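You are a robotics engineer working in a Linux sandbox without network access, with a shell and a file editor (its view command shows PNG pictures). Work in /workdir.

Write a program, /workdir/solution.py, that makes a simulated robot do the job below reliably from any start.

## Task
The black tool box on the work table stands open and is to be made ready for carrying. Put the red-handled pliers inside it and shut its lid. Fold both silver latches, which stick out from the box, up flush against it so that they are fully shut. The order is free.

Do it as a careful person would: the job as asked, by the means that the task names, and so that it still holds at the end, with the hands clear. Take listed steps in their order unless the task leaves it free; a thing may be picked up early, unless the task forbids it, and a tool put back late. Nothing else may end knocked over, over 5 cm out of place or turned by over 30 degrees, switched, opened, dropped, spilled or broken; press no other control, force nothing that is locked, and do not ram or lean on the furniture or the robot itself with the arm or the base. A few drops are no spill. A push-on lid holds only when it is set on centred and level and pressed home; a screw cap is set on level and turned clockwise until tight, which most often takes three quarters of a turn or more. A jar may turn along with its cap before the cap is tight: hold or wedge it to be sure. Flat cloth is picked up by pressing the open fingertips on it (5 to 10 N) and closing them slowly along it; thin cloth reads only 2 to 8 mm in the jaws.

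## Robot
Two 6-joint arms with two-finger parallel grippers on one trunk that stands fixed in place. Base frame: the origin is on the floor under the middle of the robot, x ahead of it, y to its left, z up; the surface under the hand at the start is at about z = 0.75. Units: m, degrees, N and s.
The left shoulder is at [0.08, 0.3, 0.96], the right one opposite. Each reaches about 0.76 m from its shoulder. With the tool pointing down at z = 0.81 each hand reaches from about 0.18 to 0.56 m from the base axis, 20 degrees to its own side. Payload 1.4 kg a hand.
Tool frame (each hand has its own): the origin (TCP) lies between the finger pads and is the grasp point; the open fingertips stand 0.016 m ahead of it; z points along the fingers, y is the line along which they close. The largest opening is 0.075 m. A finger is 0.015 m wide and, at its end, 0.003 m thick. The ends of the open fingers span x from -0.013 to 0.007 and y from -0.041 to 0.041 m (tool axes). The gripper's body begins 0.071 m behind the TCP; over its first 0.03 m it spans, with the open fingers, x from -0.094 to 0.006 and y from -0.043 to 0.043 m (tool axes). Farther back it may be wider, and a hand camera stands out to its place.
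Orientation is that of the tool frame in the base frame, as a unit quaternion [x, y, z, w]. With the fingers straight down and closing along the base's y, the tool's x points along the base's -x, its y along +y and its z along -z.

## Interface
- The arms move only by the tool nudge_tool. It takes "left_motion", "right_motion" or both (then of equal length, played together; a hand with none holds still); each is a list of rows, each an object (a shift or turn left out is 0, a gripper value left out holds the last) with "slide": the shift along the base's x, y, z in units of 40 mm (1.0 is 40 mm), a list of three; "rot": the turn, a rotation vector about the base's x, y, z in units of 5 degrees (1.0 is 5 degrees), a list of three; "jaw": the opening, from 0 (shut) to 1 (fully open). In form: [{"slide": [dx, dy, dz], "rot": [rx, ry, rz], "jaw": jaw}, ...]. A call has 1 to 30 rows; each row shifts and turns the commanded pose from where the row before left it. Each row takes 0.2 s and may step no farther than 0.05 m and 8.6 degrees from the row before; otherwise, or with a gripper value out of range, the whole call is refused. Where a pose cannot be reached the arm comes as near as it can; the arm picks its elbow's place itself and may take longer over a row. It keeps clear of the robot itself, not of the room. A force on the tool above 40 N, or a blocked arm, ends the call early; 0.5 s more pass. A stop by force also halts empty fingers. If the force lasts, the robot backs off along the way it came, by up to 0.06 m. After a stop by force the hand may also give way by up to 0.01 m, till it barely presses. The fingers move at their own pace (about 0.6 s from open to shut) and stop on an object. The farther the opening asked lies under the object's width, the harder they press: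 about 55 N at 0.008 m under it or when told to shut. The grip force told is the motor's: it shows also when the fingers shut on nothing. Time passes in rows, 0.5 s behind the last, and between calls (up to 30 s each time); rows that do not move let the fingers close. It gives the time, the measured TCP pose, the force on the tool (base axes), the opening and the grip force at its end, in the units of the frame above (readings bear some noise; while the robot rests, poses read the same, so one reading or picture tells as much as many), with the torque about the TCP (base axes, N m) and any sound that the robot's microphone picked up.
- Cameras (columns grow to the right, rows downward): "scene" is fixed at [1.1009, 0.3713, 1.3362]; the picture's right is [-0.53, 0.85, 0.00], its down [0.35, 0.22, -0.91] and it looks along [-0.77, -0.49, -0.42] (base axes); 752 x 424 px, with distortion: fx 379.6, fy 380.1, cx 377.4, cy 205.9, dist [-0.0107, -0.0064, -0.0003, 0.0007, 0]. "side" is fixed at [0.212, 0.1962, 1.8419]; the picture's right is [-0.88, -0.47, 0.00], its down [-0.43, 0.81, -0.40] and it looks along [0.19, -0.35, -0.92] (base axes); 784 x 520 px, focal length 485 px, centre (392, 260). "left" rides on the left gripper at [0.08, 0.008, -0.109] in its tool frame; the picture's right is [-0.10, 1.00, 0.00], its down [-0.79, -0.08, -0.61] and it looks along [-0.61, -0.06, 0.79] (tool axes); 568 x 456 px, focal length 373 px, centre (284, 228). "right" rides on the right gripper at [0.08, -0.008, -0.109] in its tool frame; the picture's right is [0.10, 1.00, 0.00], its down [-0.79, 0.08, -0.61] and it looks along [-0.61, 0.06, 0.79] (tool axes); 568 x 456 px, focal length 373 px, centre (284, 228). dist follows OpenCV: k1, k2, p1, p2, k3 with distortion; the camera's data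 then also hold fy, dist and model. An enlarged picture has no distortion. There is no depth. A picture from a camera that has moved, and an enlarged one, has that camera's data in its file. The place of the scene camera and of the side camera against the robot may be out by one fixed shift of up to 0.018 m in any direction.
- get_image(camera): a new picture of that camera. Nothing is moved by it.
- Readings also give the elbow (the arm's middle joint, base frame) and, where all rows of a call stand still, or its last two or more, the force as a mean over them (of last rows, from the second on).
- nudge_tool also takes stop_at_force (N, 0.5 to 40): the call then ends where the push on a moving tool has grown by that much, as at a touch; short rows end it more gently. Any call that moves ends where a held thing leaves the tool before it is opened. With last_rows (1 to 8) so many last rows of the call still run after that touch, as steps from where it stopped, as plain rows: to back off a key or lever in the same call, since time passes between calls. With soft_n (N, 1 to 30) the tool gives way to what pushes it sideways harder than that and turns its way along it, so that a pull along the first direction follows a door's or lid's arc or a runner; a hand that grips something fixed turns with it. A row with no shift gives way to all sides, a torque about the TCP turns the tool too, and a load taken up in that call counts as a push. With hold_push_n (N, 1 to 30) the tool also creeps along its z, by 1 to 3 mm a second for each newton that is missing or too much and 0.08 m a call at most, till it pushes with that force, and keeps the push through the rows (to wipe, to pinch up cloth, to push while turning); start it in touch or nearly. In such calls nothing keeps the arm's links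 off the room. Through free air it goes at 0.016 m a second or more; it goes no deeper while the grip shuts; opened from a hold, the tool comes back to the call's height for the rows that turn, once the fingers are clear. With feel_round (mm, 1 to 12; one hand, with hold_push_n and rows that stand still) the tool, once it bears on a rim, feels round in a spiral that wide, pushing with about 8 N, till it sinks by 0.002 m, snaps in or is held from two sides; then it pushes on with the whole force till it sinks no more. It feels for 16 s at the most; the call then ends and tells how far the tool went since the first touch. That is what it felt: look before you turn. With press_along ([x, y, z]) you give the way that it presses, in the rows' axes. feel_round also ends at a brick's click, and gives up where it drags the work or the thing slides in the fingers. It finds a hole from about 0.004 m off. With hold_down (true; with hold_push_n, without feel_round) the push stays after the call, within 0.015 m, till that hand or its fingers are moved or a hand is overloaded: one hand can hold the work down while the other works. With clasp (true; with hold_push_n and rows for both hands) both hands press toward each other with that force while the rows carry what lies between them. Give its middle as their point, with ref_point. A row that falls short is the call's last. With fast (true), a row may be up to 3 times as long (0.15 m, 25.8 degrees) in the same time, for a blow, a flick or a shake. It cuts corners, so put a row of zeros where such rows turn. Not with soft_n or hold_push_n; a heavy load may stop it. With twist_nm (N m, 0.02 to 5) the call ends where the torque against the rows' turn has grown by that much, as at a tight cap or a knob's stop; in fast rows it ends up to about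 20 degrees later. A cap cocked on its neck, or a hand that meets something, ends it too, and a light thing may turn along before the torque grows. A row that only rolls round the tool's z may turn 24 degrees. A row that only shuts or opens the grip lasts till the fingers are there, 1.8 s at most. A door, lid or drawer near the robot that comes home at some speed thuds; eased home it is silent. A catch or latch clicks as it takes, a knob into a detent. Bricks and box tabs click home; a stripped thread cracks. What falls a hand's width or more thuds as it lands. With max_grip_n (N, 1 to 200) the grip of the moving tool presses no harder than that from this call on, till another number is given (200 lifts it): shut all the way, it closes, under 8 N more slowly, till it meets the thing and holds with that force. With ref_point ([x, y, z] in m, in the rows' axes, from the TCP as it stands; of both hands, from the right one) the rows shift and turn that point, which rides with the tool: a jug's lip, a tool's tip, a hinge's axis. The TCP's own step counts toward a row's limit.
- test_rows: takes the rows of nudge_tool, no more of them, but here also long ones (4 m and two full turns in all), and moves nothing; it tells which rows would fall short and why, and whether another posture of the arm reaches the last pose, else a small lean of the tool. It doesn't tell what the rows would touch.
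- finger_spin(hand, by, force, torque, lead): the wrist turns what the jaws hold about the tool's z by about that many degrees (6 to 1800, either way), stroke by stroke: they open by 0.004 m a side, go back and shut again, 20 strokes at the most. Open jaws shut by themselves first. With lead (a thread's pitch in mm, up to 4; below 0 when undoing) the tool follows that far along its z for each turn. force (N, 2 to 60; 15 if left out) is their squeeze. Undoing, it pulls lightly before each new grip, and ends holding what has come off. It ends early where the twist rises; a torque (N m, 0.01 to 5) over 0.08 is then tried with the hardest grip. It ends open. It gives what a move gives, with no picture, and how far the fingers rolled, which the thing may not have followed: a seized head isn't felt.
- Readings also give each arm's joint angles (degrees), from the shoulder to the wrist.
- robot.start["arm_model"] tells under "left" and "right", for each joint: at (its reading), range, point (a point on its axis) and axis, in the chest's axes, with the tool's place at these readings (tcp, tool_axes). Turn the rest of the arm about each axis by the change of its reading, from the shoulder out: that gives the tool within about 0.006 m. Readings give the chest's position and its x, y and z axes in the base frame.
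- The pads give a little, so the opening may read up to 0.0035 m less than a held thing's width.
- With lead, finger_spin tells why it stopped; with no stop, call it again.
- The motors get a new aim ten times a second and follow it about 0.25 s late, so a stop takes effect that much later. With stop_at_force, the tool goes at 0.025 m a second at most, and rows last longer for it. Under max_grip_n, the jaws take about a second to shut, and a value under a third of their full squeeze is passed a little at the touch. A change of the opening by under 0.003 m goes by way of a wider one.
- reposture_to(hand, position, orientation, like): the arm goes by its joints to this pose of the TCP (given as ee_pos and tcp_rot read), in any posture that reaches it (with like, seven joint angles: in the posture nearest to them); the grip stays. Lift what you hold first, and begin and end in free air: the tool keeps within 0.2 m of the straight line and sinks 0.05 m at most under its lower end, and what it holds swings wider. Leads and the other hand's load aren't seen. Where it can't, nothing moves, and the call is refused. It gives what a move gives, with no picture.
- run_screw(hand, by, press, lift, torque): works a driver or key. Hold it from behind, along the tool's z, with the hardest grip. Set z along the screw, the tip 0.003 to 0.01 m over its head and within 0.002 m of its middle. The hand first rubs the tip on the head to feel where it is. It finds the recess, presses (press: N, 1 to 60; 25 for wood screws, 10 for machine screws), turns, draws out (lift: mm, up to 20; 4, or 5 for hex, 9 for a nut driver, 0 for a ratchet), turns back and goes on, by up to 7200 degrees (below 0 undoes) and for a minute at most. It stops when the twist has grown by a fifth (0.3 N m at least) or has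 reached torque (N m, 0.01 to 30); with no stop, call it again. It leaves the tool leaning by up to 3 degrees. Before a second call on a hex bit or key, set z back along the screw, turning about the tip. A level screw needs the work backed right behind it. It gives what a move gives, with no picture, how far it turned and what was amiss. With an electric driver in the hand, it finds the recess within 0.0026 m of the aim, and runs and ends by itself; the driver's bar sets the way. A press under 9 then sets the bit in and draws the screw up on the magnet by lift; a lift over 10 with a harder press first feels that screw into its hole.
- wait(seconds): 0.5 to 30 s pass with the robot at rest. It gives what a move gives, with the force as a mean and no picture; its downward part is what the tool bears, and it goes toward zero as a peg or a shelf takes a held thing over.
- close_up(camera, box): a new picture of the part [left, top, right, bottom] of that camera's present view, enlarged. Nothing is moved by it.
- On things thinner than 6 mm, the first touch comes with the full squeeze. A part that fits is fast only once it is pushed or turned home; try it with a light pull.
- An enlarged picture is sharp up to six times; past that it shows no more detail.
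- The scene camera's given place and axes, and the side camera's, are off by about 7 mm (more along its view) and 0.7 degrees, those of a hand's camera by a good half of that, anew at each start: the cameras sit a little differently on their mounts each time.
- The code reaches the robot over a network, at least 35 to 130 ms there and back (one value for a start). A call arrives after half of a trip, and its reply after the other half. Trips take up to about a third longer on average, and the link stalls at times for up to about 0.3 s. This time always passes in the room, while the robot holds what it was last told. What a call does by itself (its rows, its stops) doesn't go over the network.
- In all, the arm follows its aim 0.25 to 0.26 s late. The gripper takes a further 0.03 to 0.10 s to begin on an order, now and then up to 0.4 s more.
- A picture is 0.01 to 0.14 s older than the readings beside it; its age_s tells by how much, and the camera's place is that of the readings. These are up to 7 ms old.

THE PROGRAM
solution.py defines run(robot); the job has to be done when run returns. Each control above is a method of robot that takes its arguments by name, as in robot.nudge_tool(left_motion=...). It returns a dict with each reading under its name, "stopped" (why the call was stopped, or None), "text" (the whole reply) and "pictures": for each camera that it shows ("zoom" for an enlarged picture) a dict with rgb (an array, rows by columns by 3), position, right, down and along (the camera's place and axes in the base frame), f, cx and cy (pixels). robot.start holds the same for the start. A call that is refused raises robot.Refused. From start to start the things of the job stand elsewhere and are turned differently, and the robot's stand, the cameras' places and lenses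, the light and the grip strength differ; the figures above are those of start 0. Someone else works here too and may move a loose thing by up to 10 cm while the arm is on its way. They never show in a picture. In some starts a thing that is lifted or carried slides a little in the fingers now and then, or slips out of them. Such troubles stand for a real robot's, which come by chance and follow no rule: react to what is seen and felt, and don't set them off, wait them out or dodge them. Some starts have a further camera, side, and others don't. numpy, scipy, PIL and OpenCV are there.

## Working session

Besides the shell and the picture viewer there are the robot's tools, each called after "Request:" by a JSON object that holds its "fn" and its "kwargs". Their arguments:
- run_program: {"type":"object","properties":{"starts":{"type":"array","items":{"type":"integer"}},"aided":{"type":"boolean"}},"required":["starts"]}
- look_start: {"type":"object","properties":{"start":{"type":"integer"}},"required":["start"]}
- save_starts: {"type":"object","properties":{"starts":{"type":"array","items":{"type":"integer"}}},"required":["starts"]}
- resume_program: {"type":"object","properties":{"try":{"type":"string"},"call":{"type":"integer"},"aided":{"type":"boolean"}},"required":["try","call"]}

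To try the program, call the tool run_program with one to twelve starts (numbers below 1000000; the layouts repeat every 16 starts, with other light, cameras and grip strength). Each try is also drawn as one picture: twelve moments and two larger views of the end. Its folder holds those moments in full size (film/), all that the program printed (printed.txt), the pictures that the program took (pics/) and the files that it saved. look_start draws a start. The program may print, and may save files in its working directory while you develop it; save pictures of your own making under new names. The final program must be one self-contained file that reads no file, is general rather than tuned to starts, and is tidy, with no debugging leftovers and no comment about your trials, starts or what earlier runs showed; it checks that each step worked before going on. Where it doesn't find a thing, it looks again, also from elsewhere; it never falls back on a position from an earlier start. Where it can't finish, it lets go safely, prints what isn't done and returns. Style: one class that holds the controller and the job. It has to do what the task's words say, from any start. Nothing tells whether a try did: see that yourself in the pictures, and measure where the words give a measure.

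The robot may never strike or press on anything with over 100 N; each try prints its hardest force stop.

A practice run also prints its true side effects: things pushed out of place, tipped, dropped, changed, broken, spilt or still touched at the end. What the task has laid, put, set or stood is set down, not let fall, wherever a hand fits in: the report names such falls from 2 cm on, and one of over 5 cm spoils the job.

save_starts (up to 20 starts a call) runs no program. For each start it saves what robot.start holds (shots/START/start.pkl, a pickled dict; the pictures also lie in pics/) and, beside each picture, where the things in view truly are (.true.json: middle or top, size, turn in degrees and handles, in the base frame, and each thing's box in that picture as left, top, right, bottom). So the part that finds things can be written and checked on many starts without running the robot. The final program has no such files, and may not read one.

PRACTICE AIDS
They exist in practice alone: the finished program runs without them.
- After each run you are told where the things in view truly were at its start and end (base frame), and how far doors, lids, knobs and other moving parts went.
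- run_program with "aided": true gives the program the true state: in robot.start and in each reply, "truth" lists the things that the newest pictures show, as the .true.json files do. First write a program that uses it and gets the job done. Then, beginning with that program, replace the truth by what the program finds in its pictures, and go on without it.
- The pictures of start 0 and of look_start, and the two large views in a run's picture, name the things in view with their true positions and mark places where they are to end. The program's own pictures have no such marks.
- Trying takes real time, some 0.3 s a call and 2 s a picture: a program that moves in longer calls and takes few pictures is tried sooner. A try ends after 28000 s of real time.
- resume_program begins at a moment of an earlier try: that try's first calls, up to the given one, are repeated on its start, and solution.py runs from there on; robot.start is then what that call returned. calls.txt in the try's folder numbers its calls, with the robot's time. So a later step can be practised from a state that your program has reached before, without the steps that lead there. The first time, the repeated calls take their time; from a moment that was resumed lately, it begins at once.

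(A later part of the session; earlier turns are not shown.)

```bash
cd /workdir && sed -n 420,900p main.py
```

```text
    def release(self, side):
        self.grip(side, min(OPEN, self.reading[side + "_grip_width"] + 0.018))

    def miss(self, side, pose):
        """From the tool to where it should be."""
        return pose[:3, 3] - self.tool(side)[:3, 3]

    def settle(self, side, pose, within=0.002, most=0.02):
        """Offsets the commands till the soft arm has come to the pose; the offset stays."""
        for _ in range(4):
            miss = self.miss(side, pose)
            if norm(miss) < within:
                return
            self.trim[side] = self.trim[side] + 0.8 * miss
            self.trim[side] *= min(1.0, most / norm(self.trim[side]))
            self.move(side, pose, pace=0.01)

    def sink(self, side, pose):
        """Goes down to the pose in short steps; False if the hand comes to bear on something first."""
        way = self.miss(side, pose)
        for rest in np.linspace(1, 0, int(norm(way) / 0.014) + 2)[1:]:
            self.move(side, shift(*(-rest * way)) @ pose, pace=0.015)
            if self.reading[side + "_force"][Z] > BUMP:
                return False
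        return True

    def touch_down(self, side, pose, depth, give):
        """Lowers the command from the pose, by depth at most, till the tool has stood still for give of it."""
        lowest, moving = self.tool(side)[Z, 3], 0.0
        for sunk in np.arange(0.004, depth, 0.004):
            self.move(side, shift(z=-sunk) @ pose, pace=0.01)
            if self.tool(side)[Z, 3] < lowest - 0.0015:
                lowest, moving = self.tool(side)[Z, 3], sunk
            elif sunk - moving > give:
                return

    def travel(self, side, pose, jaw=None, pace=0.04):
        """Goes through free air, above the things on the table, by way of other postures if need be."""
        jaw = self.jaw[side] if jaw is None else jaw
        ends = np.array([self.joints(side), self.inverse(side, pose)[0]])

        def clearances(joints):
            return np.stack([self.clearance(side, joints, max(jaw, self.jaw[side]), self.solids(floor=floor), load=self.load[side])
                             for floor in (0.0, CLUTTER)], -1)

        end_gaps, thirds = clearances(ends), np.linspace(*ends, 4)
        for spread, count in ((0, 1), (8, 40), (16, 80), (30, 160), (45, 320), (25, 640)):
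            corners = np.tile(thirds, (count, 1, 1))
            scatter = self.rng.normal(size=(count, 1, 6)) + 0.5 * self.rng.normal(size=(count, 2, 6))
            corners[:, 1:3] += np.radians(spread) * scatter * (0.7, 1, 1, 1, 0.7, 0.7)
            corners = corners[(self.joint_room(side, corners[:, 1:3]) > (5 if spread else 0)).all(1)]
            routes = np.concatenate([np.linspace(corners[:, k], corners[:, k + 1], 9, axis=1)[:, 1:]
                                     for k in range(3)], 1)
            away = norm(routes[:, :, None, :4] - ends[:, :4], axis=-1, keepdims=True)
            needed = np.minimum((end_gaps + 0.04 * away).min(2), 0.035) - 0.004
            gaps = clearances(routes)
            cost = norm(np.diff(corners, axis=1), axis=-1).sum(1) + 100 * np.maximum(0.05 - gaps, 0).mean((1, 2))
            cost[(gaps < needed).any((1, 2))] = np.inf
            if np.isfinite(cost).any():
                best = corners[np.argmin(cost)]
                steps = [np.linspace(a, b, int(abs(b - a).max() / np.radians(5)) + 2)[1:] for a, b in zip(best, best[1:])]
                self.trim[side] = np.zeros(3)
                self.move(side, self.forward(side, np.vstack(steps)), jaw, pace)
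                return
        raise RuntimeError(f"{side} hand: no clear way through the air")

    def rest_pose(self, side):
        """Close to the shoulder and off to the hand's own side."""
        heading = 35 if side == "left" else -35
        return shift(*self.shoulder[side]) @ turn(Z, heading) @ shift(0.27, 0, 0.05) @ leaning(0, 15)

    def park(self, side):
        if norm(self.miss(side, self.rest_pose(side))) > 0.02:
            self.travel(side, self.rest_pose(side))

    def back_off(self, side):
        """Draws the hand out of a tight place in short straight moves."""
        self.trim[side] = np.zeros(3)
        ways = np.array(grid(*[(-1, 0, 1)] * 3))[..., 0].T
        for _ in range(6):
            tool, joints = self.tool(side), self.joints(side)
            free = self.clearance(side, joints, self.jaw[side], self.solids(floor=CLUTTER), load=self.load[side])
            if free > 0.015:
                return
            steps = np.vstack([ways[ways.any(1) & (ways[:, Z] >= 0)], -tool[:3, Z]])
            steps = steps / norm(steps, axis=1)[:, None]
            reach = steps[:, None] * np.linspace(0.01, 0.04, 4)[:, None]
            paths = shift(*np.moveaxis(reach, -1, 0)) @ tool
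            joints, room = self.inverse(side, paths)
            gaps = self.clearance(side, joints, self.jaw[side], self.solids(), load=self.load[side])
            merit = np.minimum(gaps, 0.03).mean(1) + 0.006 * (steps[:, Z] - steps @ tool[:3, Z]) - (room.min(1) < 1)
            self.move(side, paths[np.argmax(merit)], pace=0.012)

    def search(self, build, bounds, sides=SIDES, jaw=OPEN, touch=(), angles=None, load=None, least=0.004):
        """Seeks the tool path with the most joint room and clearance for its cost: (merit, side, path) or None.

        build turns columns of values within bounds into paths and their costs.
        touch (as a list) and angles may differ from one pose of the paths to the next.
        """
        low, high = np.transpose(bounds)
        plans = []
        for side in sides:
            values = self.rng.uniform(low, high, (15000, len(low)))
            for spread in (0.14, 0.08, 0.05, 0.03, 0.015, 0):
                paths, cost = build(*values.T[..., None])
                joints, room = self.inverse(side, paths)
                outward = np.degrees(joints[..., 0].mean(1)) * (1 if side == "left" else -1)
                room = np.min([room.min(1), 60 - outward, 55 - np.degrees(abs(np.diff(joints, axis=1)).max((1, 2)))], 0)
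                kept = np.argsort(-np.minimum(room, 6), kind="stable")[:1200]
                kept = kept[room[kept] > -10]
                if not len(kept):
                    break
                values, paths, cost, joints, room = values[kept], paths[kept], cost[kept, 0], joints[kept], room[kept]
                gap = np.min([self.clearance(side, joints[:, k], jaw, self.solids(None if angles is None else angles[k]),
                                             touch[k] if isinstance(touch, list) else touch, load)
                              for k in range(paths.shape[1])], 0)
                merit = (np.minimum(room, 14) / 14 - 0.3 * np.maximum(5 - room, 0) - cost
                         + 75 * np.minimum(gap, 0.02) - 200 * np.maximum(least + 0.002 - gap, 0))
                order = np.argsort(-merit)
                plans += [(merit[i], side, paths[i]) for i in order[(room[order] > 4) & (gap[order] > least)][:1]]
                best = values[order[:16]]
                scatter = spread * (high - low) * self.rng.normal(size=(400, len(low))) * self.rng.uniform(0.3, 1.3, (400, 1))
                values = np.vstack([best, np.clip(np.resize(best, scatter.shape) + scatter, low, high)])
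        return best_of(plans)

    # ------------------------------------------------------------------ pictures

    @staticmethod
    def given_pose(picture):
        pose = shift(*picture["position"])
        axes = np.transpose([picture["right"], picture["down"], picture["along"]])
        pose[:3, :3] = Rotation.from_matrix(axes).as_matrix()
        return pose

    def take_picture(self, camera):
        picture = dict(self.robot.get_image(camera=camera)["pictures"][camera])
        picture.update(name=camera, given=self.given_pose(picture))
        if camera in SIDES:
            picture["joints"] = self.read_joints(camera)
        picture["light"] = cv2.GaussianBlur(np.log(picture["rgb"].astype(np.float32).mean(2) + 12), (0, 0), 0.7)
        return picture

    def camera_pose(self, picture, state=None):
        """The camera's true pose."""
        state, name = self.state if state is None else state, picture["name"]
        pose = picture["given"] @ to_pose(state[self.ROWS[name]])
        if name in SIDES:
            joints = picture["joints"]
            pose = self.forward(name, joints + state[self.ROWS[name + " arm"]]) @ inv(self.forward(name, joints)) @ pose
        return pose

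    @staticmethod
    def project(picture, points):
        """The pixels (column, row) of points in the camera's frame, and which of them lie in the picture."""
        depth = np.maximum(points[..., Z], 1e-3)
        x, y = np.clip(points[..., X] / depth, -1.6, 1.6), np.clip(points[..., Y] / depth, -1.6, 1.6)
        if "dist" in picture:
            k1, k2, p1, p2, k3 = picture["dist"]
            r = x * x + y * y
            gain = 1 + r * (k1 + r * (k2 + r * k3))
            x, y = x * gain + 2 * p1 * x * y + p2 * (r + 2 * x * x), y * gain + p1 * (r + 2 * y * y) + 2 * p2 * x * y
        u, v = picture["f"] * x + picture["cx"] - 0.5, picture.get("fy", picture["f"]) * y + picture["cy"] - 0.5
        height, width = picture["rgb"].shape[:2]
        return np.stack([u, v], -1), (depth > 0.03) & (u > 3) & (u < width - 4) & (v > 3) & (v < height - 4)

    @staticmethod
    def unblocked(points, eye, solids=((), (), ()), balls=None):
        """Which points (n, 3) can be seen from the eye, past the solids and the balls."""
        free = np.ones(len(points), bool)
        for frame, half, name in zip(*solids):
            if name == "table":
                continue
            start = (points - frame[:3, 3]) @ frame[:3, :3]
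            way = (eye - frame[:3, 3]) @ frame[:3, :3] - start + 1e-12
            a, b = (0.0003 - half - start) / way, (half - 0.0003 - start) / way
            enter, leave = np.minimum(a, b).max(1), np.maximum(a, b).min(1)
            free &= (leave < np.maximum(enter, 0.004 / norm(way, axis=1))) | (enter > 1)
        if balls is not None:
            centres, radii = balls[0] - eye, balls[1] + 0.004
            far = norm(centres, axis=1) > radii + 0.02
            centres, radii = centres[far], radii[far]
            distance = norm(points - eye, axis=1)[:, None]
            along = np.clip((points - eye) @ centres.T / distance, 0, distance)
            nearest = (centres**2).sum(1) - 2 * along * ((points - eye) @ centres.T / distance) + along**2
            free &= (nearest > radii**2).all(1)
        return free

    def robot_balls(self):
        centres, radii = zip(*(self.arm_balls(side) for side in SIDES))
        return np.vstack(centres), np.concatenate(radii)

    def viewpoint(self, side, points, groups, near=None, from_above=False):
        """A tool pose from which the hand's camera sees most of the points, from many of their groups.

        It is sought around the joint angles near, else all over the space in front of the arm.
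        """
        if near is None:
            inward = -1 if side == "left" else 1
            joints = np.radians(self.rng.uniform((-45, -25, 45, 20, -35, -70), (45, 45, 125, 85, 35, 70), (1500, 6)))
            joints[:, 0] += np.radians(15) * inward
            effort = 0.03 * norm(joints - self.joints(side), axis=1)
        else:
            joints = near + np.radians(self.rng.normal(size=(1500, 6)) * self.rng.uniform(3, 25, (1500, 1)))
            effort = 0.35 * norm(joints - near, axis=1)
        lens, mount = self.lenses[side], self.lens_mounts[side]
        cameras = self.forward(side, joints) @ mount
        fingers = FINGER_BALLS + (0, self.jaw[side] / 2, 0, 0)
        hand = np.vstack([fingers, fingers * (1, -1, 1, 1), HAND_BALLS])
        hand = place(inv(mount), hand[:, :3]), hand[:, 3]
        local = place(inv(cameras), points)
        framed = self.project(lens, local * (1.1, 1.1, 1))[1] & (norm(local, axis=-1) < 0.65)
        if from_above:
            rays = cameras[:, :3, 3] - points.mean(0)
            effort += 0.8 * (1 - rays[:, Z] / norm(rays, axis=1)) + 0.5 * norm(rays, axis=1)
        promise = framed.mean(1) * (self.joint_room(side, joints) > 6)
        order = np.argsort(effort - promise)[:400]
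        order = order[promise[order] > 0]
        order = order[self.clearance(side, joints[order], OPEN, self.solids(floor=CLUTTER), load=self.load[side]) > 0.04]
        solids, merits = self.solids(), []
        for i in order[:120]:
            seen = framed[i] & self.unblocked(points, cameras[i, :3, 3], solids)
            seen &= self.unblocked(local[i], np.zeros(3), balls=hand)
            merits.append(np.sqrt(np.bincount(groups, seen)).sum())
        if not merits or max(merits) == 0:
            raise RuntimeError(f"{side} hand: no place to look from")
        return self.forward(side, joints[order[np.argmax(np.array(merits) / max(merits) - effort[order[:120]])]])

    # ------------------------------------------------------------------ finding the box

    @staticmethod
    def edge_maps(picture, reach):
        """For each of 12 directions, how surely a straight edge runs that way within reach pixels."""
        if ("edges", reach) not in picture:
            down, right = np.gradient(cv2.GaussianBlur(picture["light"], (0, 0), 0.8))
            maps = []
            for angle in np.arange(12) * np.pi / 12:
                cos, sin = np.cos(angle), np.sin(angle)
                a, b = np.meshgrid(np.arange(-7, 8), np.arange(-7, 8))
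                line = np.exp(-((a * cos + b * sin) / 6) ** 2 - ((b * cos - a * sin) / 0.8) ** 2).astype(np.float32)
                across = abs(cv2.filter2D(np.float32(down * cos - right * sin), -1, line / line.sum()))
                along = cv2.filter2D(np.float32(abs(right * cos + down * sin)), -1, line / line.sum())
                edge = np.clip(across / 0.02, 0, 1) * np.clip(1.5 - 3 * along / (across + 1e-4), 0, 1)
                edge = cv2.dilate(edge, np.ones((reach, reach), np.uint8))
                maps.append(cv2.GaussianBlur(edge, (0, 0), 0.4 * reach + 0.4))
            picture["edges", reach] = np.array(maps)
        return picture["edges", reach]

    def edge_support(self, picture, views, points, steps, reach):
        """How well edges of the picture follow the model's, for poses of the box in the camera's frame."""
        maps = self.edge_maps(picture, reach)
        pixels, framed = self.project(picture, place(views, points))
        way = self.project(picture, place(views, points + steps))[0] - pixels
        direction = np.rint(np.arctan2(way[..., 1], way[..., 0]) * 12 / np.pi).astype(int) % 12
        u, v = np.moveaxis(np.rint(pixels * framed[..., None]).astype(int), -1, 0)
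        weight = np.minimum(norm(way, axis=-1), 8) * framed
        return ((maps[direction, v, u] - 0.3) * weight).sum(-1)

    def edges_in_sight(self, picture, view, angles):
        """Which edge points the camera should see, with the box at that pose in its frame."""
        camera, points = self.camera_pose(picture), self.edges(angles)[0]
        solids = self.solids(angles, camera @ view)
        framed = self.project(picture, place(view, points))[1]
        return framed & self.unblocked(place(camera @ view, points), camera[:3, 3], solids, self.robot_balls())

    def fit_box(self, picture, view, radii):
        """Fits the box's pose in the camera's frame and its parts' angles to the nearest edges."""
        angles, along = self.angles.copy(), np.arange(-4.0, 5.0)
        damping = np.diag([4e4] * 3 + [1e3] * 3 + [1e2 if 0 < angles[LID] < WIDE_OPEN[LID] else 1e12] + [1e2] * 2)
        for radius in radii:
            seen = self.edges_in_sight(picture, view, angles)
            points, steps = (values[seen] for values in self.edges(angles))
            pixels = self.project(picture, place(view, points))[0]
            tangent = self.project(picture, place(view, points + steps))[0] - pixels
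            length = norm(tangent, axis=1) + 1e-9
            tangent /= length[:, None]
            normal = tangent[:, ::-1] * (1, -1)
            across = np.arange(-radius - 1, radius + 1.1, 0.5)
            probes = (pixels[:, None, None] + across[:, None, None] * normal[:, None, None]
                      + along[:, None] * tangent[:, None, None])
            profile = map_coordinates(picture["light"], [probes[..., 1], probes[..., 0]], order=1, mode="nearest").mean(2)
            slope = abs(profile[:, 2:] - profile[:, :-2])
            peak = slope[:, 1:-1] * (slope[:, 1:-1] >= np.maximum(slope[:, 2:], slope[:, :-2]))
            strength, across = np.clip(peak / 0.07, 0, 1) * (peak > 0.018), across[2:-2]
            nearest = np.argmax(strength * np.exp(-(across / radius) ** 2), 1)
            targets = pixels + across[nearest, None] * normal
            strength, length = strength[np.arange(len(nearest)), nearest], np.minimum(length, 8)

            def misfit(change):
                moved = self.edges(angles + np.r_[0, np.degrees(change[6:])])[0][seen]
                return ((self.project(picture, place(view @ to_pose(change[:6]), moved))[0] - targets) * normal).sum(1)

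            change = np.zeros(9)
            error = misfit(change)
            slopes = np.transpose([misfit(step) - error for step in 1e-5 * np.eye(9)]) / 1e-5
            for _ in range(3):
                weight = strength * length / 8 / (1 + ((error + slopes @ change) / (0.3 * radius + 0.3)) ** 2)
                information = slopes.T @ (slopes * weight[:, None])
                change = -np.linalg.solve(information + damping, slopes.T @ (weight * error))
            view = view @ to_pose(change[:6])
            angles = np.clip(angles + np.r_[0, np.degrees(change[6:])], 0, WIDE_OPEN)
        fitting = (abs(error + slopes @ change) < 1.2) * np.minimum(2 * strength, 1) * length
        fitted, expected = (np.bincount(self.edge_part[seen], values, 4) for values in (fitting, length))
        return {"view": view, "angles": angles, "information": information[:6, :6], "fitted": fitted,
                "expected": expected, "support": fitted.sum() - 0.4 * expected.sum()}

    def guesses_nearby(self, picture):
        """The likeliest poses of the box in the camera's frame, within the estimate's uncertainty."""
        view, slopes = self.predict(picture, self.state)
        spread = slopes @ self.covariance @ slopes.T + np.diag([0.002] * 3 + [0.003] * 3) ** 2
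        seen = self.edges_in_sight(picture, view, self.angles)
        points, steps = (values[seen] for values in self.edges(self.angles))
        changes = np.zeros((1, 6))
        for scale, reach, kept in ((1.3, 9, 30), (0.5, 7, 12), (0.2, 3, 3)):
            scatter = scale * self.rng.multivariate_normal(np.zeros(6), spread, 2400)
            changes = np.vstack([changes, scatter + np.resize(changes, scatter.shape)])
            changes = changes[np.argsort(-self.edge_support(picture, view @ to_pose(changes), points, steps, reach))[:kept]]
        return [view, *(view @ to_pose(changes))]

    def guesses_anywhere(self, picture):
        """The likeliest poses of the box in the camera's frame, from all over the table."""
        x, y, yaw = (v[:, 0] for v in grid(np.arange(0.3, 0.9, 0.016), np.arange(-0.55, 0.55, 0.016), np.arange(-110, 111, 5)))
        views = inv(self.camera_pose(picture)) @ shift(x, y, self.state[0, Z]) @ turn(Z, yaw)
        middles = np.array([(a, b, 0.02) for a in (-0.05, 0.05) for b in (-0.15, -0.05, 0.05, 0.15)])
        middles = np.vstack([middles, place(self.part_pose(LID, self.angles[LID]), middles + (0, 0, RIM + 0.01))])
        pixels, framed = self.project(picture, place(views, middles))
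        u, v = np.moveaxis(np.rint(pixels * framed[..., None]).astype(int), -1, 0)
        dark = picture["light"] < np.log(110)
        plausible = np.flatnonzero(((dark[v, u] & framed).sum(1) >= 0.75 * framed.sum(1)) & (framed.mean(1) > 0.4))
        points, steps = self.edges(self.angles)
        support = np.zeros(len(plausible))
        for first in range(0, len(plausible), 3000):
            batch = plausible[first:first + 3000]
            support[first:first + 3000] = self.edge_support(picture, views[batch], points[::7], steps[::7], 9)
        chosen = []
        for i in plausible[np.argsort(-support)[:1500]]:
            if len(chosen) < 40 and all(np.hypot(x[i] - x[j], y[i] - y[j]) > 0.03 or abs(yaw[i] - yaw[j]) > 8 for j in chosen):
                chosen.append(i)
        guesses = []
        for view in views[chosen]:
            seen = self.edges_in_sight(picture, view, self.angles)
            for scale, reach in ((1.0, 7), (0.4, 3)):
                near = view @ to_pose(scale * self.rng.normal(size=(300, 6)) * (0.01, 0.01, 0.008, 0.025, 0.025, 0.04))
                support = self.edge_support(picture, near, points[seen][::2], steps[seen][::2], reach)
                view = near[np.argmax(support)]
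            guesses.append((support.max(), view))
        return [view for _, view in sorted(guesses, key=lambda guess: -guess[0])[:5]]

    def predict(self, picture, state):
        """The box's pose in the camera's frame, and how it changes with the state."""
        def view(values):
            return inv(self.camera_pose(picture, values)) @ self.box_from(values[0])

        expected = view(state)
        changes = 1e-5 * np.eye(state.size).reshape(-1, *state.shape)
        return expected, np.transpose([to_vector(inv(expected) @ view(state + change)) for change in changes]) / 1e-5

    def loosen(self, row, spread):
        """Adds uncertainty to six values of the state."""
        index = 6 * self.ROWS[row] + np.arange(6)
        self.covariance[index, index] += np.square(spread)

    def box_may_have_slid(self, distance):
        self.loosen("box", (distance, distance, 0, 0, 0, 5 * distance))

    def fuse(self, picture, fit):
        """Takes a fit into the estimate, by an iterated Kalman step."""
        noise = inv(fit["information"] / 6 + np.eye(6)) + np.diag([0.001] * 3 + [0.002] * 3) ** 2
        state = self.state
        for _ in range(3):
            view, slopes = self.predict(picture, state)
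            surprise = to_vector(inv(view) @ fit["view"]) + slopes @ (state - self.state).ravel()
            spread = slopes @ self.covariance @ slopes.T + noise
            if surprise @ np.linalg.solve(spread, surprise) > 30:
                self.box_may_have_slid(0.05)
                spread = slopes @ self.covariance @ slopes.T + noise
            gain = self.covariance @ slopes.T @ inv(spread)
            state = self.state + (gain @ surprise).reshape(state.shape)
        self.state, self.covariance = state, self.covariance - gain @ spread @ gain.T

    def observe(self, picture, anywhere=False):
        """Fits the box to a picture and, if it fits well, brings the estimate up to date."""
        name = picture["name"]
        if name in SIDES:
            moved = norm(picture["joints"] - self.last_look[name])
            self.loosen(name + " arm", np.radians(np.full(6, 0.1 + 0.2 * np.sqrt(moved))))
            self.last_look[name] = picture["joints"]
        guesses = self.guesses_anywhere(picture) if anywhere else self.guesses_nearby(picture)
        fits = [self.fit_box(picture, view, (6, 5, 4, 3, 2, 2)) for view in guesses]
        fit = max(fits, key=lambda fit: fit["support"], default=None)
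        if fit is None or fit["expected"].sum() < 500 or fit["fitted"].sum() < 0.6 * fit["expected"].sum():
            return None
        if anywhere:
            box = self.camera_pose(picture) @ fit["view"]
            self.state[0, [0, 1, 5]] = box[X, 3], box[Y, 3], np.arctan2(box[Y, X], box[X, X])
            self.box_may_have_slid(0.1)
        self.fuse(picture, fit)
        self.box_found = True
        if fit["fitted"][LID] > max(150, 0.6 * fit["expected"][LID]):
            self.angles[LID] = round(fit["angles"][LID], 1)
        return fit

    def measure_angle(self, part, pictures):
        """The angle at which the lid or a latch fits the pictures best, and the support for each angle."""
        candidates = np.arange(0, WIDE_OPEN[part] + 1, 2.5)
        support = np.zeros(len(candidates))
        for picture in pictures:
            view = inv(self.camera_pose(picture)) @ self.box
            for i, angle in enumerate(candidates):
                angles = np.where(np.arange(4) == part, angle, self.angles)
                seen = self.edges_in_sight(picture, view, angles) & (self.edge_part == part)
                points, steps = (values[seen] for values in self.edges(angles))
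                support[i] += self.edge_support(picture, view, points, steps, 5 if part == LID else 3)
        return candidates[np.argmax(support)], support

    def find_box(self, lid_moved=False):
        """Looks for the box with the fixed cameras, and with the hands' if these do not show it."""
        pictures = [self.take_picture(camera) for camera in self.fixed_cameras]
        if lid_moved:
            self.angles[LID] = self.measure_angle(LID, pictures)[0]
        if self.box_found and any([self.observe(picture) for picture in pictures]):
            return
        for picture in pictures:
            if self.discover_box(picture):
                for further in pictures:
                    if further is not picture:
                        self.observe(further)
                return
        for heading in (0, -25, 25):
            for side in SIDES:
                inward = (heading - 30) * (1 if side == "left" else -1)
                self.travel(side, shift(*self.shoulder[side]) @ turn(Z, inward) @ shift(0.24, 0, 0.13) @ leaning(0, 25))
                found = self.discover_box(self.take_picture(side))
                self.park(side)
                if found:
                    return
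        raise RuntimeError("the tool box was not found")

    def discover_box(self, picture):
        """Seeks the box all over a picture, with its lid as it is thought to be, else wide open, shut or half open."""
        thought = self.angles[LID]
        for angle in dict.fromkeys((thought, WIDE_OPEN[LID], 0.0, LID_BALANCE)):
            self.angles[LID] = angle
            if self.observe(picture, anywhere=True):
                return True
        self.angles[LID] = thought
        return False

    def sight_box(self, side, before=None):
        """Looks at the box with a hand's camera, if possible from a posture like that of the pose before."""
        for attempt in range(4):
            near = self.inverse(side, before)[0] if before is not None and attempt < 2 else None
            self.travel(side, self.viewpoint(side, place(self.box, self.edges(self.angles)[0]), self.edge_number, near))
            picture = self.take_picture(side)
            if self.observe(picture):
                return picture
            self.box_may_have_slid(0.005)
            self.find_box()
        raise RuntimeError(f"the {side} hand's camera does not find the box")

    # ------------------------------------------------------------------ finding the pliers

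    @staticmethod
    def half_pattern(x, y):
        """Weights over the plane of the pliers' left half: for red on its handle, for steel, and for neither around."""
        def beside(line):
            along, across = np.transpose(line)
            offset = y - np.interp(x, along, across)
            return np.hypot(x - np.clip(x, along[0], along[-1]), offset), offset * x < 0

        off_handle, (off_steel, outside) = beside(HANDLE)[0], beside(STEEL)
        red = 1.0 * (off_handle < 0.006) - 0.55 * ((off_handle > 0.009) & (off_handle < 0.019))
        steel = 0.6 * (off_steel < 0.004) - 0.55 * ((off_steel > 0.008) & (off_steel < 0.016) & outside & (abs(x) > 0.014))
        return np.float32(red), np.float32(steel)

    def plane_view(self, picture, plane, x, y):
        """Redness, brightness and visibility of points (x, y) on a plane."""
        camera = self.camera_pose(picture)
        points = place(plane, np.stack([x.ravel(), y.ravel(), 0 * x.ravel()], 1)).reshape(*x.shape, 3)
        pixels, framed = self.project(picture, place(inv(camera), points))
        coarse = points[::3, ::3]
```

```bash
cd /workdir && sed -n 900,1439p main.py
```

```text
        coarse = points[::3, ::3]
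        free = self.unblocked(coarse.reshape(-1, 3), camera[:3, 3], self.solids(), self.robot_balls())
        free = np.kron(free.reshape(coarse.shape[:2]), np.ones((3, 3), bool))[:x.shape[0], :x.shape[1]]
        r, g, b = cv2.remap(np.float32(picture["rgb"]), np.float32(pixels), None, cv2.INTER_LINEAR).transpose(2, 0, 1)
        saturation = (r - np.maximum(g, b)) / (np.minimum(r, 160) + 15)  # overexposed handles look pink
        red = np.clip((saturation - 0.15) / 0.2, 0, 1) * np.clip(3 - 10 * (g - b) / (r + 15), 0, 1)
        return np.float32([red, np.clip((np.minimum(g, b) - 60) / 70, 0, 1), free]) * framed

    def match_pliers(self, picture, plane, half):
        """The best matches for the pliers on a plane, within half (x, y) of its origin."""
        cell = 0.003 if max(half) > 0.2 else 0.002
        x, y = np.meshgrid(*(np.arange(-h - 0.14, h + 0.14, cell) for h in half))
        maps = self.plane_view(picture, plane, x, y)
        a, b = np.meshgrid(*[np.arange(-round(0.146 / cell), round(0.146 / cell) + 1) * cell] * 2)
        left, right = np.zeros((2, 60) + x.shape, np.float32)
        for step, heading in enumerate(np.radians(np.arange(0, 360, 6))):
            along, across = a * np.cos(heading) + b * np.sin(heading), b * np.cos(heading) - a * np.sin(heading)
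            for responses, sign in ((left, 1), (right, -1)):
                for image, weights in zip(maps, self.half_pattern(along, sign * across)):
                    responses[step] += cv2.filter2D(image, -1, weights, borderType=cv2.BORDER_CONSTANT)
        best = np.max([(np.roll(left, spread, 0) + right).max(0) for spread in range(7)], 0)
        matches = []
        for _ in range(3):
            i = np.unravel_index(np.argmax(best), best.shape)
            best[np.hypot(x - x[i], y - y[i]) < 0.05] = -np.inf
            totals = [np.roll(left[:, i[0], i[1]], spread) + right[:, i[0], i[1]] for spread in range(7)]
            spread, step = np.unravel_index(np.argmax(totals), (7, 60))
            guess = 1000 * x[i], 1000 * y[i], 6 * step - 3 * spread, 6 * spread
            matches.append(self.refine_match(maps, (x[0, 0], y[0, 0]), cell, guess).moved(plane))
        return matches

    def refine_match(self, maps, corner, cell, guess):
        """Refines a guess (x and y in mm, heading, spread) on the maps of a plane, and scores it; 1 is a full match."""
        x, y = np.meshgrid(np.arange(-0.146, 0.054, 0.0015), np.arange(-0.03, 0.042, 0.0015))
        weights = np.array(self.half_pattern(x, y))
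        used = weights.any(0)
        half, weights = np.c_[x[used], y[used]], np.tile(weights[:, used], 2)
        soft = [cv2.GaussianBlur(image, (0, 0), 0.0016 / cell) for image in maps[:2]]

        def pliers(values):
            return Pliers(shift(values[0] / 1000, values[1] / 1000) @ turn(Z, values[2]), np.clip(values[3], 0, 40))

        def sample(images, values):
            cells = (pliers(values).points(half)[:, :2] - corner) / cell
            return np.array([map_coordinates(image, cells.T[::-1], order=1) for image in images])

        best = minimize(lambda values: -(sample(soft, values) * weights).sum(), guess, method="Nelder-Mead",
                        options={"initial_simplex": guess + 3 * np.eye(5, 4), "xatol": 0.2, "fatol": 1}).x
        red, bright, free = sample(maps, best)
        shown, whole = (np.maximum(red, free) * np.maximum(weights, 0)).sum(), np.maximum(weights, 0).sum()
        score = (red @ weights[0] + bright @ weights[1]) / max(shown, 0.4 * whole)
        return pliers(best)._replace(score=score, shown=shown / whole)

    def spot_pliers(self, picture, near=None, raised=0.0):
        """The best match for the pliers on the table or in the box, anywhere or near where they were."""
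        middle, half = ((0.42, 0.0), (0.3, 0.55)) if near is None else (near.middle[:2], (0.11, 0.11))
        matches = self.match_pliers(picture, shift(*middle, self.table + PLIERS_MIDDLE + raised), half)
        if near is None or any(map(self.in_box, [near, *matches])):
            inside = self.match_pliers(picture, self.box @ shift(z=PLIERS_MIDDLE), (0.01, 0.1))
            matches = [match for match in matches if not self.in_box(match)] + inside
        return max(matches, key=lambda match: match.score * np.sqrt(match.shown))

    def in_box(self, pliers):
        """Whether the pliers lie between the box's walls."""
        return bool((abs(place(inv(self.box), pliers.points())[:, :2]) < (DEPTH + 0.01, LENGTH + 0.01)).all())

    def inspect_pliers(self, side, pliers, before=None):
        """Looks from close by for the pliers that are thought to lie there; returns them or None."""
        x, y = grid(np.linspace(-0.14, 0.06, 9), (-0.04, -0.02, 0.02, 0.04))
        for _ in range(3):
            near = None if before is None else self.inverse(side, before)[0]
            points = place(pliers.pose, np.hstack([x, y, 0 * x]))
            self.travel(side, self.viewpoint(side, points, np.arange(len(x)), near, from_above=True))
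            picture = self.take_picture(side)
            self.observe(picture)
            seen = self.spot_pliers(picture, pliers)
            if not seen.likely:
                return None
            if seen.sure or seen.score > 0.68 and seen.shown > 0.4 and norm(seen.middle - pliers.middle) < 0.02:
                return seen
            pliers, before = seen, None
        return None

    def survey(self):
        """Yields pictures of the table and the box's floor: first the fixed cameras', then the hands'."""
        for side in SIDES:
            self.park(side)
        for camera in self.fixed_cameras:
            yield self.take_picture(camera)
        x, y = grid(np.arange(0.12, 0.7, 0.035), np.arange(-0.55, 0.56, 0.035))
        points = np.hstack([x, y, 0 * x + self.table + 0.02])
        distance = {side: norm((points - self.shoulder[side])[:, :2], axis=1) for side in SIDES}
        unseen = np.ones(len(points), bool)
        for _ in range(10):
            wanted = {side: unseen & (distance[side] < 0.55) & (distance[side] < distance[other(side)] + 0.1) for side in SIDES}
            side = max(reversed(SIDES), key=lambda side: wanted[side].sum())
            if wanted[side].sum() < 6:
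                return
            self.park(other(side))
            self.travel(side, self.viewpoint(side, points[wanted[side]], np.arange(wanted[side].sum())))
            picture = self.take_picture(side)
            self.observe(picture)
            eye = self.camera_pose(picture)
            framed = self.project(picture, place(inv(eye), points) * (1.1, 1.1, 1))[1]
            unseen &= ~(framed & self.unblocked(points, eye[:3, 3], self.solids(), self.robot_balls()))
            yield picture

    def nearer_hand(self, pliers):
        return min(SIDES, key=lambda side: norm((pliers.middle - self.shoulder[side])[:2]))

    def find_pliers(self):
        """Finds the pliers, where they were last or else anywhere, and makes sure of them from close by."""
        def guesses():
            if self.pliers:
                yield self.pliers
            yield from (match for match in map(self.spot_pliers, self.survey()) if match.likely)

        for guess in guesses():
            side, stowed = self.nearer_hand(guess), self.in_box(guess)
            if stowed or norm((guess.middle - self.shoulder[side])[:2]) < 0.65:
                self.park(other(side))
                self.pliers = self.inspect_pliers(side, guess) or (guess if stowed and guess.sure else None)
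                if self.pliers:
                    return
        raise RuntimeError("the pliers were not found")

    # ------------------------------------------------------------------ putting the pliers in

    @staticmethod
    def hold(pitch, lean=0.0, jaw=OPEN):
        """The tool over a point of the pliers, facing their jaws, with its fingertips level with their underside."""
        lift = 0.01 * abs(np.sin(np.radians(pitch))) + jaw / 2 * abs(np.sin(np.radians(lean))) - PLIERS_MIDDLE
        return shift(z=lift) @ leaning(0, pitch, lean) @ FINGERTIP

    def plan_hold(self, side, jaw, places, half=0, ease=None):
        """The best way down to a place along the pliers, or along one half of them: (merit, side, path, jaw) or None.

        A hold to carry them by (with ease) is more upright than one to slide them by.
        """
        def build(along, pitch, lean, skew, flip, slant_x, slant_y):
            heights = np.array([0.13, 0.09, 0.05, 0.012, 0])
            paths = (self.pliers.pose @ turn(Z, -half * self.pliers.spread / 2) @ shift(along, half * HANDLE[1][Y])
                     @ turn(Z, 180 * (flip > 0) + skew)
                     @ shift(slant_x * heights * (heights > 0.02), slant_y * np.maximum(heights - 0.03, 0), heights)
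                     @ self.hold(pitch, lean, jaw))
            cost = 0.012 * abs(pitch) + 0.05 * (abs(lean) + abs(skew)) + 0.5 * np.hypot(slant_x, slant_y) + abs(half)
            if ease:
                cost += 0.07 * abs(lean) + 40 * abs(along - PLIERS_BALANCE) - np.interp(pitch, PITCHES, ease)
            return paths, cost

        limits = np.array((PITCHES[-1], 8, 0, 1, 0.8, 0.6) if ease else (50, 25, 20, 1, 1, 1))
        plan = self.search(build, [places, *zip(-limits, limits)], (side,), jaw, ("table",))
        return plan and (*plan, jaw)

    def plan_grasp(self, sides):
        """The best way to take both handles: (merit, side, path, jaw) or None."""
        places = [along for along in np.arange(-0.075, -0.046, 0.002) if self.pliers.width(along - 0.01) < 0.062]
        if not places:
            return None
        for side in set(sides) - set(self.ease):
            loads = [Pliers(inv(shift(PLIERS_BALANCE) @ self.hold(pitch))) for pitch in PITCHES]
            self.ease[side] = [(self.plan_setting_down(side, load) or [-10])[0] for load in loads]
        return best_of(self.plan_hold(side, OPEN, (places[0], places[-1]), ease=self.ease[side]) for side in sides)

    def plan_tugging(self, sides):
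        """The best way to pinch the neck or the jaws, which shuts the pliers, or else one handle."""
        holds = [(min(OPEN, self.pliers.width(-0.026) + 0.022), (-0.026, -0.016), 0),
                 (self.pliers.width(0.026) + 0.022, (0.014, 0.026), 0),
                 (PINCH, (-0.115, -0.07), 1), (PINCH, (-0.115, -0.07), -1)]
        return best_of(self.plan_hold(side, *hold) for side in sides for hold in holds)

    def plan_setting_down(self, side, load):
        """The best way down into the box for pliers that lie so in the hand: (merit, side, path) or None."""
        way = (self.box[:2, 3] - self.shoulder[side][:2]) @ self.box[:2, :2]
        outward = turn(Z, np.degrees(np.arctan2(way[Y], way[X])))
        heights = np.array([0.23, 0.18, 0.13, 0.09, 0.05, 0.012, 0])

        def build(x, y, roll, tilt, lean, slant_x, slant_y, rearing):
            end = outward @ leaning(0, tilt, lean) @ turn(Z, roll)
            outline = place(end @ FINGERTIP, load.points())[..., Z]
            tips = place(end, [(0, -HELD / 2, 0), (0, HELD / 2, 0)])[..., Z]
            lift = np.maximum(PLIERS_MIDDLE - outline.min(-1), 0.002 - tips.min(-1))
            reared = outward @ turn(Y, -rearing * (heights / heights[0]) ** 2) @ inv(outward) @ end
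            paths = self.box @ shift(x + slant_x * heights, y + slant_y * heights, lift + heights) @ reared @ FINGERTIP
            fall = lift + outline.mean(-1) - PLIERS_MIDDLE
            return paths, 25 * fall + 100 * np.maximum(fall - 0.014, 0) + 0.3 * np.hypot(slant_x, slant_y) + 0.005 * rearing

        bounds = ((-0.06, 0.06), (-0.14, 0.14), (-115, 115), (-10, 50), (-30, 30), (-0.7, 0.7), (-0.9, 0.9), (0, 45))
        return self.search(build, bounds, (side,), HELD + 0.012, ("floor", "table"), load=load)

    def pick_up(self):
        """Grasps the pliers and lifts them; returns the hand, or None if they had to be tugged into shape first."""
        sides = [side for side in SIDES if norm((self.pliers.middle - self.shoulder[side])[:2]) < 0.6]
        plan = self.plan_grasp(sides) or self.plan_tugging(sides)
        if not plan:
            self.obstacles.clear()
            raise RuntimeError("no hand can get at the pliers")
        side, above = plan[1], plan[2][0]
        self.park(other(side))
        self.sight_box(side, above)
        self.pliers = self.inspect_pliers(side, self.pliers, above)
        if not self.pliers:
            raise RuntimeError("the pliers are no longer where they were")
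        grasping = self.plan_grasp([side])
        plan = grasping or self.plan_tugging([side])
        if not plan:
            raise RuntimeError(f"the {side} hand cannot get at the pliers")
        width = self.seize(*plan[1:])
        if not grasping:
            self.tug(side)
            return None
        if abs(width - HELD) > 0.012:
            self.grip(side, OPEN)
            raise RuntimeError("the pliers were not caught by both handles")
        load = inv(self.tool(side)) @ self.pliers.pose
        self.load[side] = Pliers(shift(y=-load[Y, 3]) @ load)
        self.lift_out(side)
        return side

    def seize(self, side, path, jaw):
        """Goes down the path and shuts the fingers on the pliers; returns their width.

        A look on the way centres the fingers. A look at the table, whose height is then felt,
        places them along the pliers, and tells whether it is the table that they have met.
        """
        self.travel(side, path[0], jaw)
        self.move(side, path[1], pace=0.02)
        if not self.sink(side, path[2]):
            self.note_obstacle(side)
        path = inv(self.pliers.pose) @ path
        self.follow_pliers(self.spot_pliers(self.take_picture(side), self.pliers), lengthwise=False)
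        self.settle(side, self.pliers.pose @ path[2], most=0.012)
        for _ in range(3):
            if self.sink(side, self.pliers.pose @ path[3]):
                self.touch_down(side, self.pliers.pose @ path[3], 0.045, give=0.007)
            raised = self.pliers.pose[Z, 3] - self.miss(side, self.pliers.pose @ path[4])[Z] - self.table - PLIERS_MIDDLE
            picture = self.take_picture(side)
            touched, below = (self.spot_pliers(picture, self.pliers, height) for height in (raised, 0.0))
            held_up = raised > 0.01 and below.score > touched.score
            self.follow_pliers(below if held_up else touched)
            along, across, _ = (inv(self.pliers.pose) @ self.tool(side) - path[4])[:3, 3]
            if held_up and (abs(across) < 0.008 or raised > 0.028):
                self.note_obstacle(side)
            if abs(along) < 0.009 and abs(across) < 0.01 and not held_up:
                return self.grip(side, 0.0)
            self.move(side, shift(z=0.025) @ self.tool(side), pace=0.01)
            self.settle(side, shift(z=0.015) @ self.pliers.pose @ path[3], within=0.001)
        raise RuntimeError("the fingers do not come down around the pliers")

    def follow_pliers(self, seen, lengthwise=True):
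        """Takes up where a look from right over the pliers has shown them, if that is near where they were."""
        change = inv(self.pliers.pose) @ seen.pose
        if not seen.likely:
            raise RuntimeError("the pliers are no longer where they were")
        if (abs(change[:2, 3]) > (0.045, 0.022)).any() or change[X, X] < 0.96 or seen.spread > self.pliers.spread + 12:
            self.pliers = seen
            raise RuntimeError("the pliers have moved")
        change[X, 3] *= lengthwise
        self.pliers = self.pliers._replace(pose=self.pliers.pose @ change)

    def note_obstacle(self, side):
        """Marks the thing that holds the hand up, on the side that the torque points to, and gives up this go."""
        torque = self.reading[side + "_ft_torque"]
        along, across = np.array([-torque[Y], torque[X], 0]) @ self.pliers.pose[:3, :2]
        if abs(across) > 0.5 * abs(along):
            heading, distance = 90 * np.sign(across), self.jaw[side] / 2 + 0.008
        else:
            heading, distance = 180 * (along < 0), 0.05
        x, y = (inv(self.pliers.pose) @ self.tool(side))[:2, 3]
        self.obstacles.append(self.pliers.pose @ shift(x, y, -PLIERS_MIDDLE) @ turn(Z, heading)
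                              @ shift(distance + OBSTACLE[X], 0, OBSTACLE[Z]))
        raise RuntimeError("something lies too close beside the pliers")

    def tug(self, side):
        """Slides the pinched pliers to where they lie most freely: off an obstacle, else toward or away from the box."""
        way, lengths = (self.box[:3, 3] - self.pliers.middle) * (1, 1, 0), np.linspace(-0.06, 0.12, 10)
        for frame in self.obstacles:
            if distances(self.pliers.middle, frame, OBSTACLE) < 0.07:
                way, lengths = -frame[:3, X], np.linspace(0.04, 0.06, 3)
        slides = shift(*(lengths[:, None] * way / norm(way)).T)
        raised = place(slides, self.pliers.points()) + (0, 0, CLUTTER)
        free = np.min([distances(raised, frame, half) for frame, half, name in zip(*self.solids()) if name != "table"], 0)
        joints, room = self.inverse(side, slides @ self.tool(side))
        fits = (room > 2) & (self.clearance(side, joints, PINCH, self.solids(), ("table",)) > 0.005)
        slide = slides[np.argmax(free.mean(1) + free.min(1) + fits)]
        self.move(side, shift(z=0.003) @ slide @ self.tool(side), pace=0.008)
        self.pliers = self.pliers.moved(slide)
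        self.release(side)
        self.back_off(side)

    def lift_out(self, side):
        """Lifts the pliers, after drawing them sideways if something stands over them."""
        def build(x, y, slant_x, slant_y):
            heights, drawn = np.array([0.012, 0.012, 0.05, 0.1, 0.15, 0.2]), np.array([0, 1, 1, 1, 1, 1])
            paths = shift(x * drawn + slant_x * heights, y * drawn + slant_y * heights, heights) @ self.tool(side)
            return paths, 10 * np.hypot(x, y) + 0.5 * np.hypot(slant_x, slant_y)

        bounds = ((-0.1, 0.1), (-0.1, 0.1), (-0.6, 0.6), (-0.6, 0.6))
        plan = self.search(build, bounds, (side,), HELD, ("table",), load=self.load[side], least=-0.01)
        if not plan:
            raise RuntimeError("the pliers cannot be lifted from there")
        self.way_up = plan[2]
        self.move(side, self.way_up, pace=0.015)

    def holds(self, side):
        """Whether the hand still has the pliers; if not, they are taken to lie under it."""
        if self.load[side] is not None and self.reading[side + "_grip_width"] < 0.008:
            self.pliers, self.load[side] = self.lying_below(side), None
        return self.load[side] is not None

    def lying_below(self, side):
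        """The held pliers, as they would lie on the table right under the hand."""
        pose = self.tool(side) @ self.load[side].pose
        heading = np.degrees(np.arctan2(pose[Y, X], pose[X, X]))
        return Pliers(shift(*pose[:2, 3], self.table + PLIERS_MIDDLE) @ turn(Z, heading))

    def set_down(self, side):
        """Carries the pliers over the box, lowers them till they rest on its floor and lets go."""
        self.find_box()
        plan = self.plan_setting_down(side, self.load[side])
        if not plan:
            raise RuntimeError("there is no way to set the pliers down in the box")
        path, box = plan[2], self.box
        self.travel(side, path[0], pace=0.025)
        if not self.observe(self.take_picture(side)):
            self.find_box()
        if not self.holds(side) or norm((self.box - box)[:3, 3]) > 0.025:
            raise RuntimeError("the pliers have slipped or the box has moved")
        path = self.box @ inv(box) @ path
        self.settle(side, path[0], within=0.004)
        self.move(side, path[1:-1], pace=0.012)
        self.let_go(side, path[-2])
        self.move(side, path[-3::-1], pace=0.02)

    def let_go(self, side, pose):
        """Lowers the pliers from the pose till they bear on what is under them, and opens the fingers a little."""
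        self.touch_down(side, pose, 0.075, give=0.018)
        self.pliers, self.load[side] = self.lying_below(side), None
        self.release(side)

    def stow_pliers(self):
        """One go at the pliers; True once they are seen to lie in the box."""
        side = next((side for side in SIDES if self.holds(side)), None)
        if side is None:
            self.find_pliers()
            if self.in_box(self.pliers):
                return True
            side = self.pick_up()
        if side:
            self.set_down(side)
        return False

    # ------------------------------------------------------------------ shutting the lid

    def lid_stages(self, angles):
        """The angles of all parts while the lid goes through these."""
        return np.where(np.arange(4) == LID, np.array(angles)[:, None], self.angles)

    def plan_lowering(self, angle):
        """The best way to take the lid's edge between the open fingers and lower it: (merit, side, path) or None."""
        spots = np.array([(-0.055, LENGTH, -90), (-0.075, LENGTH, -90)] + [(-DEPTH, y, 0) for y in (0.165, 0.055, -0.055, -0.165)]
                         + [(-0.075, -LENGTH, 90), (-0.055, -LENGTH, 90)])
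        share, half = np.r_[0, np.linspace(0, 1, 11), 1, 1], (LID_TOP - HINGE[Z]) / 2

        def build(spot, first_skew, last_skew, first_dip, last_dip, flip):
            x, y, facing = np.moveaxis(spots[spot.astype(int)], -1, 0)
            skew, dip = first_skew + share * (last_skew - first_skew), first_dip + share * (last_dip - first_dip)
            slope = np.radians(dip)
            deep = 0.022 + half * abs(np.sin(slope))
            under = -half * np.cos(slope)
            over = np.maximum(np.tan(slope), 0) * (deep + half * np.sin(slope)) - under
            centre = np.where(share < 0.85, (under + over) / 2, under + OPEN / 2)
            angles = angle + share * (np.degrees(0.009 / (HINGE[X] - x)) - angle)
            paths = (self.box @ self.part_pose(LID, angles) @ shift(x, y, HINGE[Z] + half) @ turn(Z, facing + skew)
                     @ turn(Y, 90 + dip) @ shift(-centre, 0, deep - np.r_[0.055, np.zeros(11), 0.03, 0.06])
                     @ turn(Z, 90 * np.sign(flip)) @ FINGERTIP)
            return paths, 0.006 * (abs(first_skew) + abs(last_skew)) + 0.015 * (abs(first_dip) + last_dip) + 5 * (x + DEPTH)

        bounds = ((0, len(spots) - 0.01), (-35, 35), (-35, 35), (-25, 15), (0, 20), (-1, 1))
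        touch = [()] + [("lid", "lid side")] * 9 + [("lid", "lid side", "body")] * 4
        return self.search(build, bounds, touch=touch, angles=self.lid_stages(angle + share * (3 - angle)))

    def plan_drawing(self, angle):
        """The best way to pinch a side wall of the lid and draw it over: (merit, side, path) or None."""
        share = np.r_[0, np.linspace(0, 1, 6), 1]
        angles = angle + share * (LID_BALANCE - angle)

        def build(end, x, first_dip, last_dip, flip):
            paths = (self.box @ self.part_pose(LID, angles - share * LID_LAG)
                     @ shift(x, np.sign(end) * (LENGTH - WALL / 2), HINGE[Z])
                     @ turn(Y, first_dip + share * (last_dip - first_dip)) @ shift(z=np.r_[-0.025, np.full(6, 0.026), -0.025])
                     @ turn(Z, 180 * (flip > 0)) @ FINGERTIP)
            return paths, 0.01 * abs(first_dip) + 0.015 * abs(last_dip - first_dip) + 8 * (x + DEPTH)

        bounds = ((-1, 1), (-0.075, -0.01), (-30, 30), (-30, 40), (-1, 1))
        return self.search(build, bounds, jaw=PINCH, touch=("lid side",), angles=self.lid_stages(angles))

    def aim_at_box(self, side, path):
        """Looks at the box from near the path's start and moves the path by what that has shown."""
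        box = self.box
        self.park(other(side))
        self.sight_box(side, path[0])
        change = inv(box) @ self.box
        if norm(change[:3, 3]) > 0.025 or change[X, X] < 0.997:
            raise RuntimeError("the box is not where it was")
        return self.box @ inv(box) @ path

    def shut_lid(self):
        """One go at the lid; True once it is seen to be shut."""
        angle = self.angles[LID]
        if angle < 2.5:
            return True
        lowering = self.plan_lowering(angle)
        drawing = self.plan_drawing(angle) if angle > LID_BALANCE + 15 and (not lowering or lowering[0] < 1.5) else None
        if not (lowering or drawing):
            raise RuntimeError("no hand can get at the lid")
        _, side, path = drawing or lowering
        path = self.aim_at_box(side, path)
        if abs(self.angles[LID] - angle) > 3:
            return False
        self.travel(side, path[0], PINCH if drawing else OPEN)
        self.settle(side, path[0])
        self.move(side, path[1], pace=0.012)
        if drawing:
            self.grip(side, 0.0, force=12)  # lightly, for the wall to pivot between the pads
            self.move(side, path[2:-1], pace=0.008)
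            self.grip(side, PINCH)
            self.angles[LID] = LID_BALANCE
            self.move(side, path[-1], pace=0.012)
        else:
            self.trim[side] = np.zeros(3)
            self.move(side, path[2:8], pace=0.012)
            self.move(side, path[8:-2], pace=0.006)
            self.angles[LID] = 0.0
            self.move(side, path[-2:], pace=0.004)
        self.box_may_have_slid(0.004)
        self.find_box(lid_moved=True)
        self.check_part(side, LID)
        return False

    def check_part(self, side, part):
        """Measures how far the lid or a latch stands open, with that hand's camera and the fixed ones."""
        self.back_off(side)
        pictures = [self.sight_box(side)] + [self.take_picture(camera) for camera in self.fixed_cameras]
        self.angles[part] = self.measure_angle(part, pictures)[0]

    # ------------------------------------------------------------------ folding the latches

    def plan_folding(self, part):
        """The best hand and way for the shut fingers to get under a latch and wipe it up."""
        x, z = np.transpose(LATCH_TRACK)
        track = self.box @ shift(x, LATCH_PIVOTS[part - LEFT_LATCH][Y], z)

        def build(heading, tilt, roll):
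            cost = 0.012 * abs(heading) + 0.025 * abs(tilt - 72) + 0.012 * abs(abs(roll) - 90)
            return track @ leaning(heading, tilt) @ turn(Z, roll) @ FINGERTIP, cost

        plan = self.search(build, ((-60, 60), (48, 85), (-125, 125)), jaw=0.0, touch=(PART_NAMES[part],))
        if not plan:
            raise RuntimeError(f"no hand can get at the {PART_NAMES[part]}")
        return plan[1:]

    def fold_latch(self, part):
        """One go at a latch; True once it is seen to be shut."""
        side, path = self.plan_folding(part)
        path = self.aim_at_box(side, path)
        self.travel(side, path[0], 0.0)
        self.move(side, path[1], pace=0.02)
        self.settle(side, path[1])
        self.move(side, path[2:-2], pace=0.008)
        self.settle(side, path[-3], within=0.004, most=0.012)
        for share in np.linspace(0, 1.3, 7)[1:]:
            if "heard: click" in self.reading["text"]:
                break
            self.move(side, shift(*(share * (path[-2] - path[-3])[:3, 3])) @ path[-3], pace=0.005)
        self.angles[part] = 0.0
        self.move(side, path[-1], pace=0.015)
        self.box_may_have_slid(0.003)
        self.check_part(side, part)
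        return self.angles[part] < 10

    # ------------------------------------------------------------------ the job

    def get_ready(self):
        for side in SIDES:
            if self.tool(side)[Z, 3] < TABLE + 0.18:
                self.move(side, shift(-0.06, 0, 0.09) @ self.tool(side))
            self.park(side)
        self.find_box()
        return True

    def draw_back(self, put_down=False):
        """Takes the hands clear. Held pliers stay in the hand, or else are put down where they came from."""
        for side in SIDES:
            try:
                if not self.holds(side) and self.jaw[side] == 0:
                    self.release(side)
                self.back_off(side)
                if self.holds(side) and put_down:
                    self.travel(side, self.way_up[-1], pace=0.025)
                    self.move(side, self.way_up[::-1], pace=0.015)
                    self.let_go(side, self.way_up[0])
                    self.back_off(side)
                if not self.holds(side):
                    self.park(side)
            except RuntimeError as trouble:
                print(f"While drawing back: {trouble}.")

    def achieve(self, step, *arguments):
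        """Repeats a step till it has worked; after a mishap the hands draw clear and the box is looked at anew."""
        mishap = False
        for _ in range(9):
            try:
                if mishap and self.box_found:
                    self.draw_back()
                    self.box_may_have_slid(0.005)
                    self.find_box(lid_moved=True)
                mishap = False
                if step(*arguments):
                    return True
            except RuntimeError as trouble:
                print(f"Trying again: {trouble}.")
                mishap = True
        return False

    def run(self):
        stowed = self.achieve(self.get_ready) and self.achieve(self.stow_pliers)
        shut = stowed and self.achieve(self.shut_lid)
        done = {"the pliers are not in the box": stowed, "the lid is not shut": shut}
        for part in (RIGHT_LATCH, LEFT_LATCH):
            done[f"the {PART_NAMES[part]} is not shut"] = shut and self.achieve(self.fold_latch, part)
        self.draw_back(put_down=True)
        if all(done.values()):
            print("Done: the pliers are in the box, and its lid and both latches are shut.")
        else:
            print("Not done: " + "; ".join(lack for lack, met in done.items() if not met) + ".")


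def run(robot):
    ToolBoxPacker(robot).run()
```

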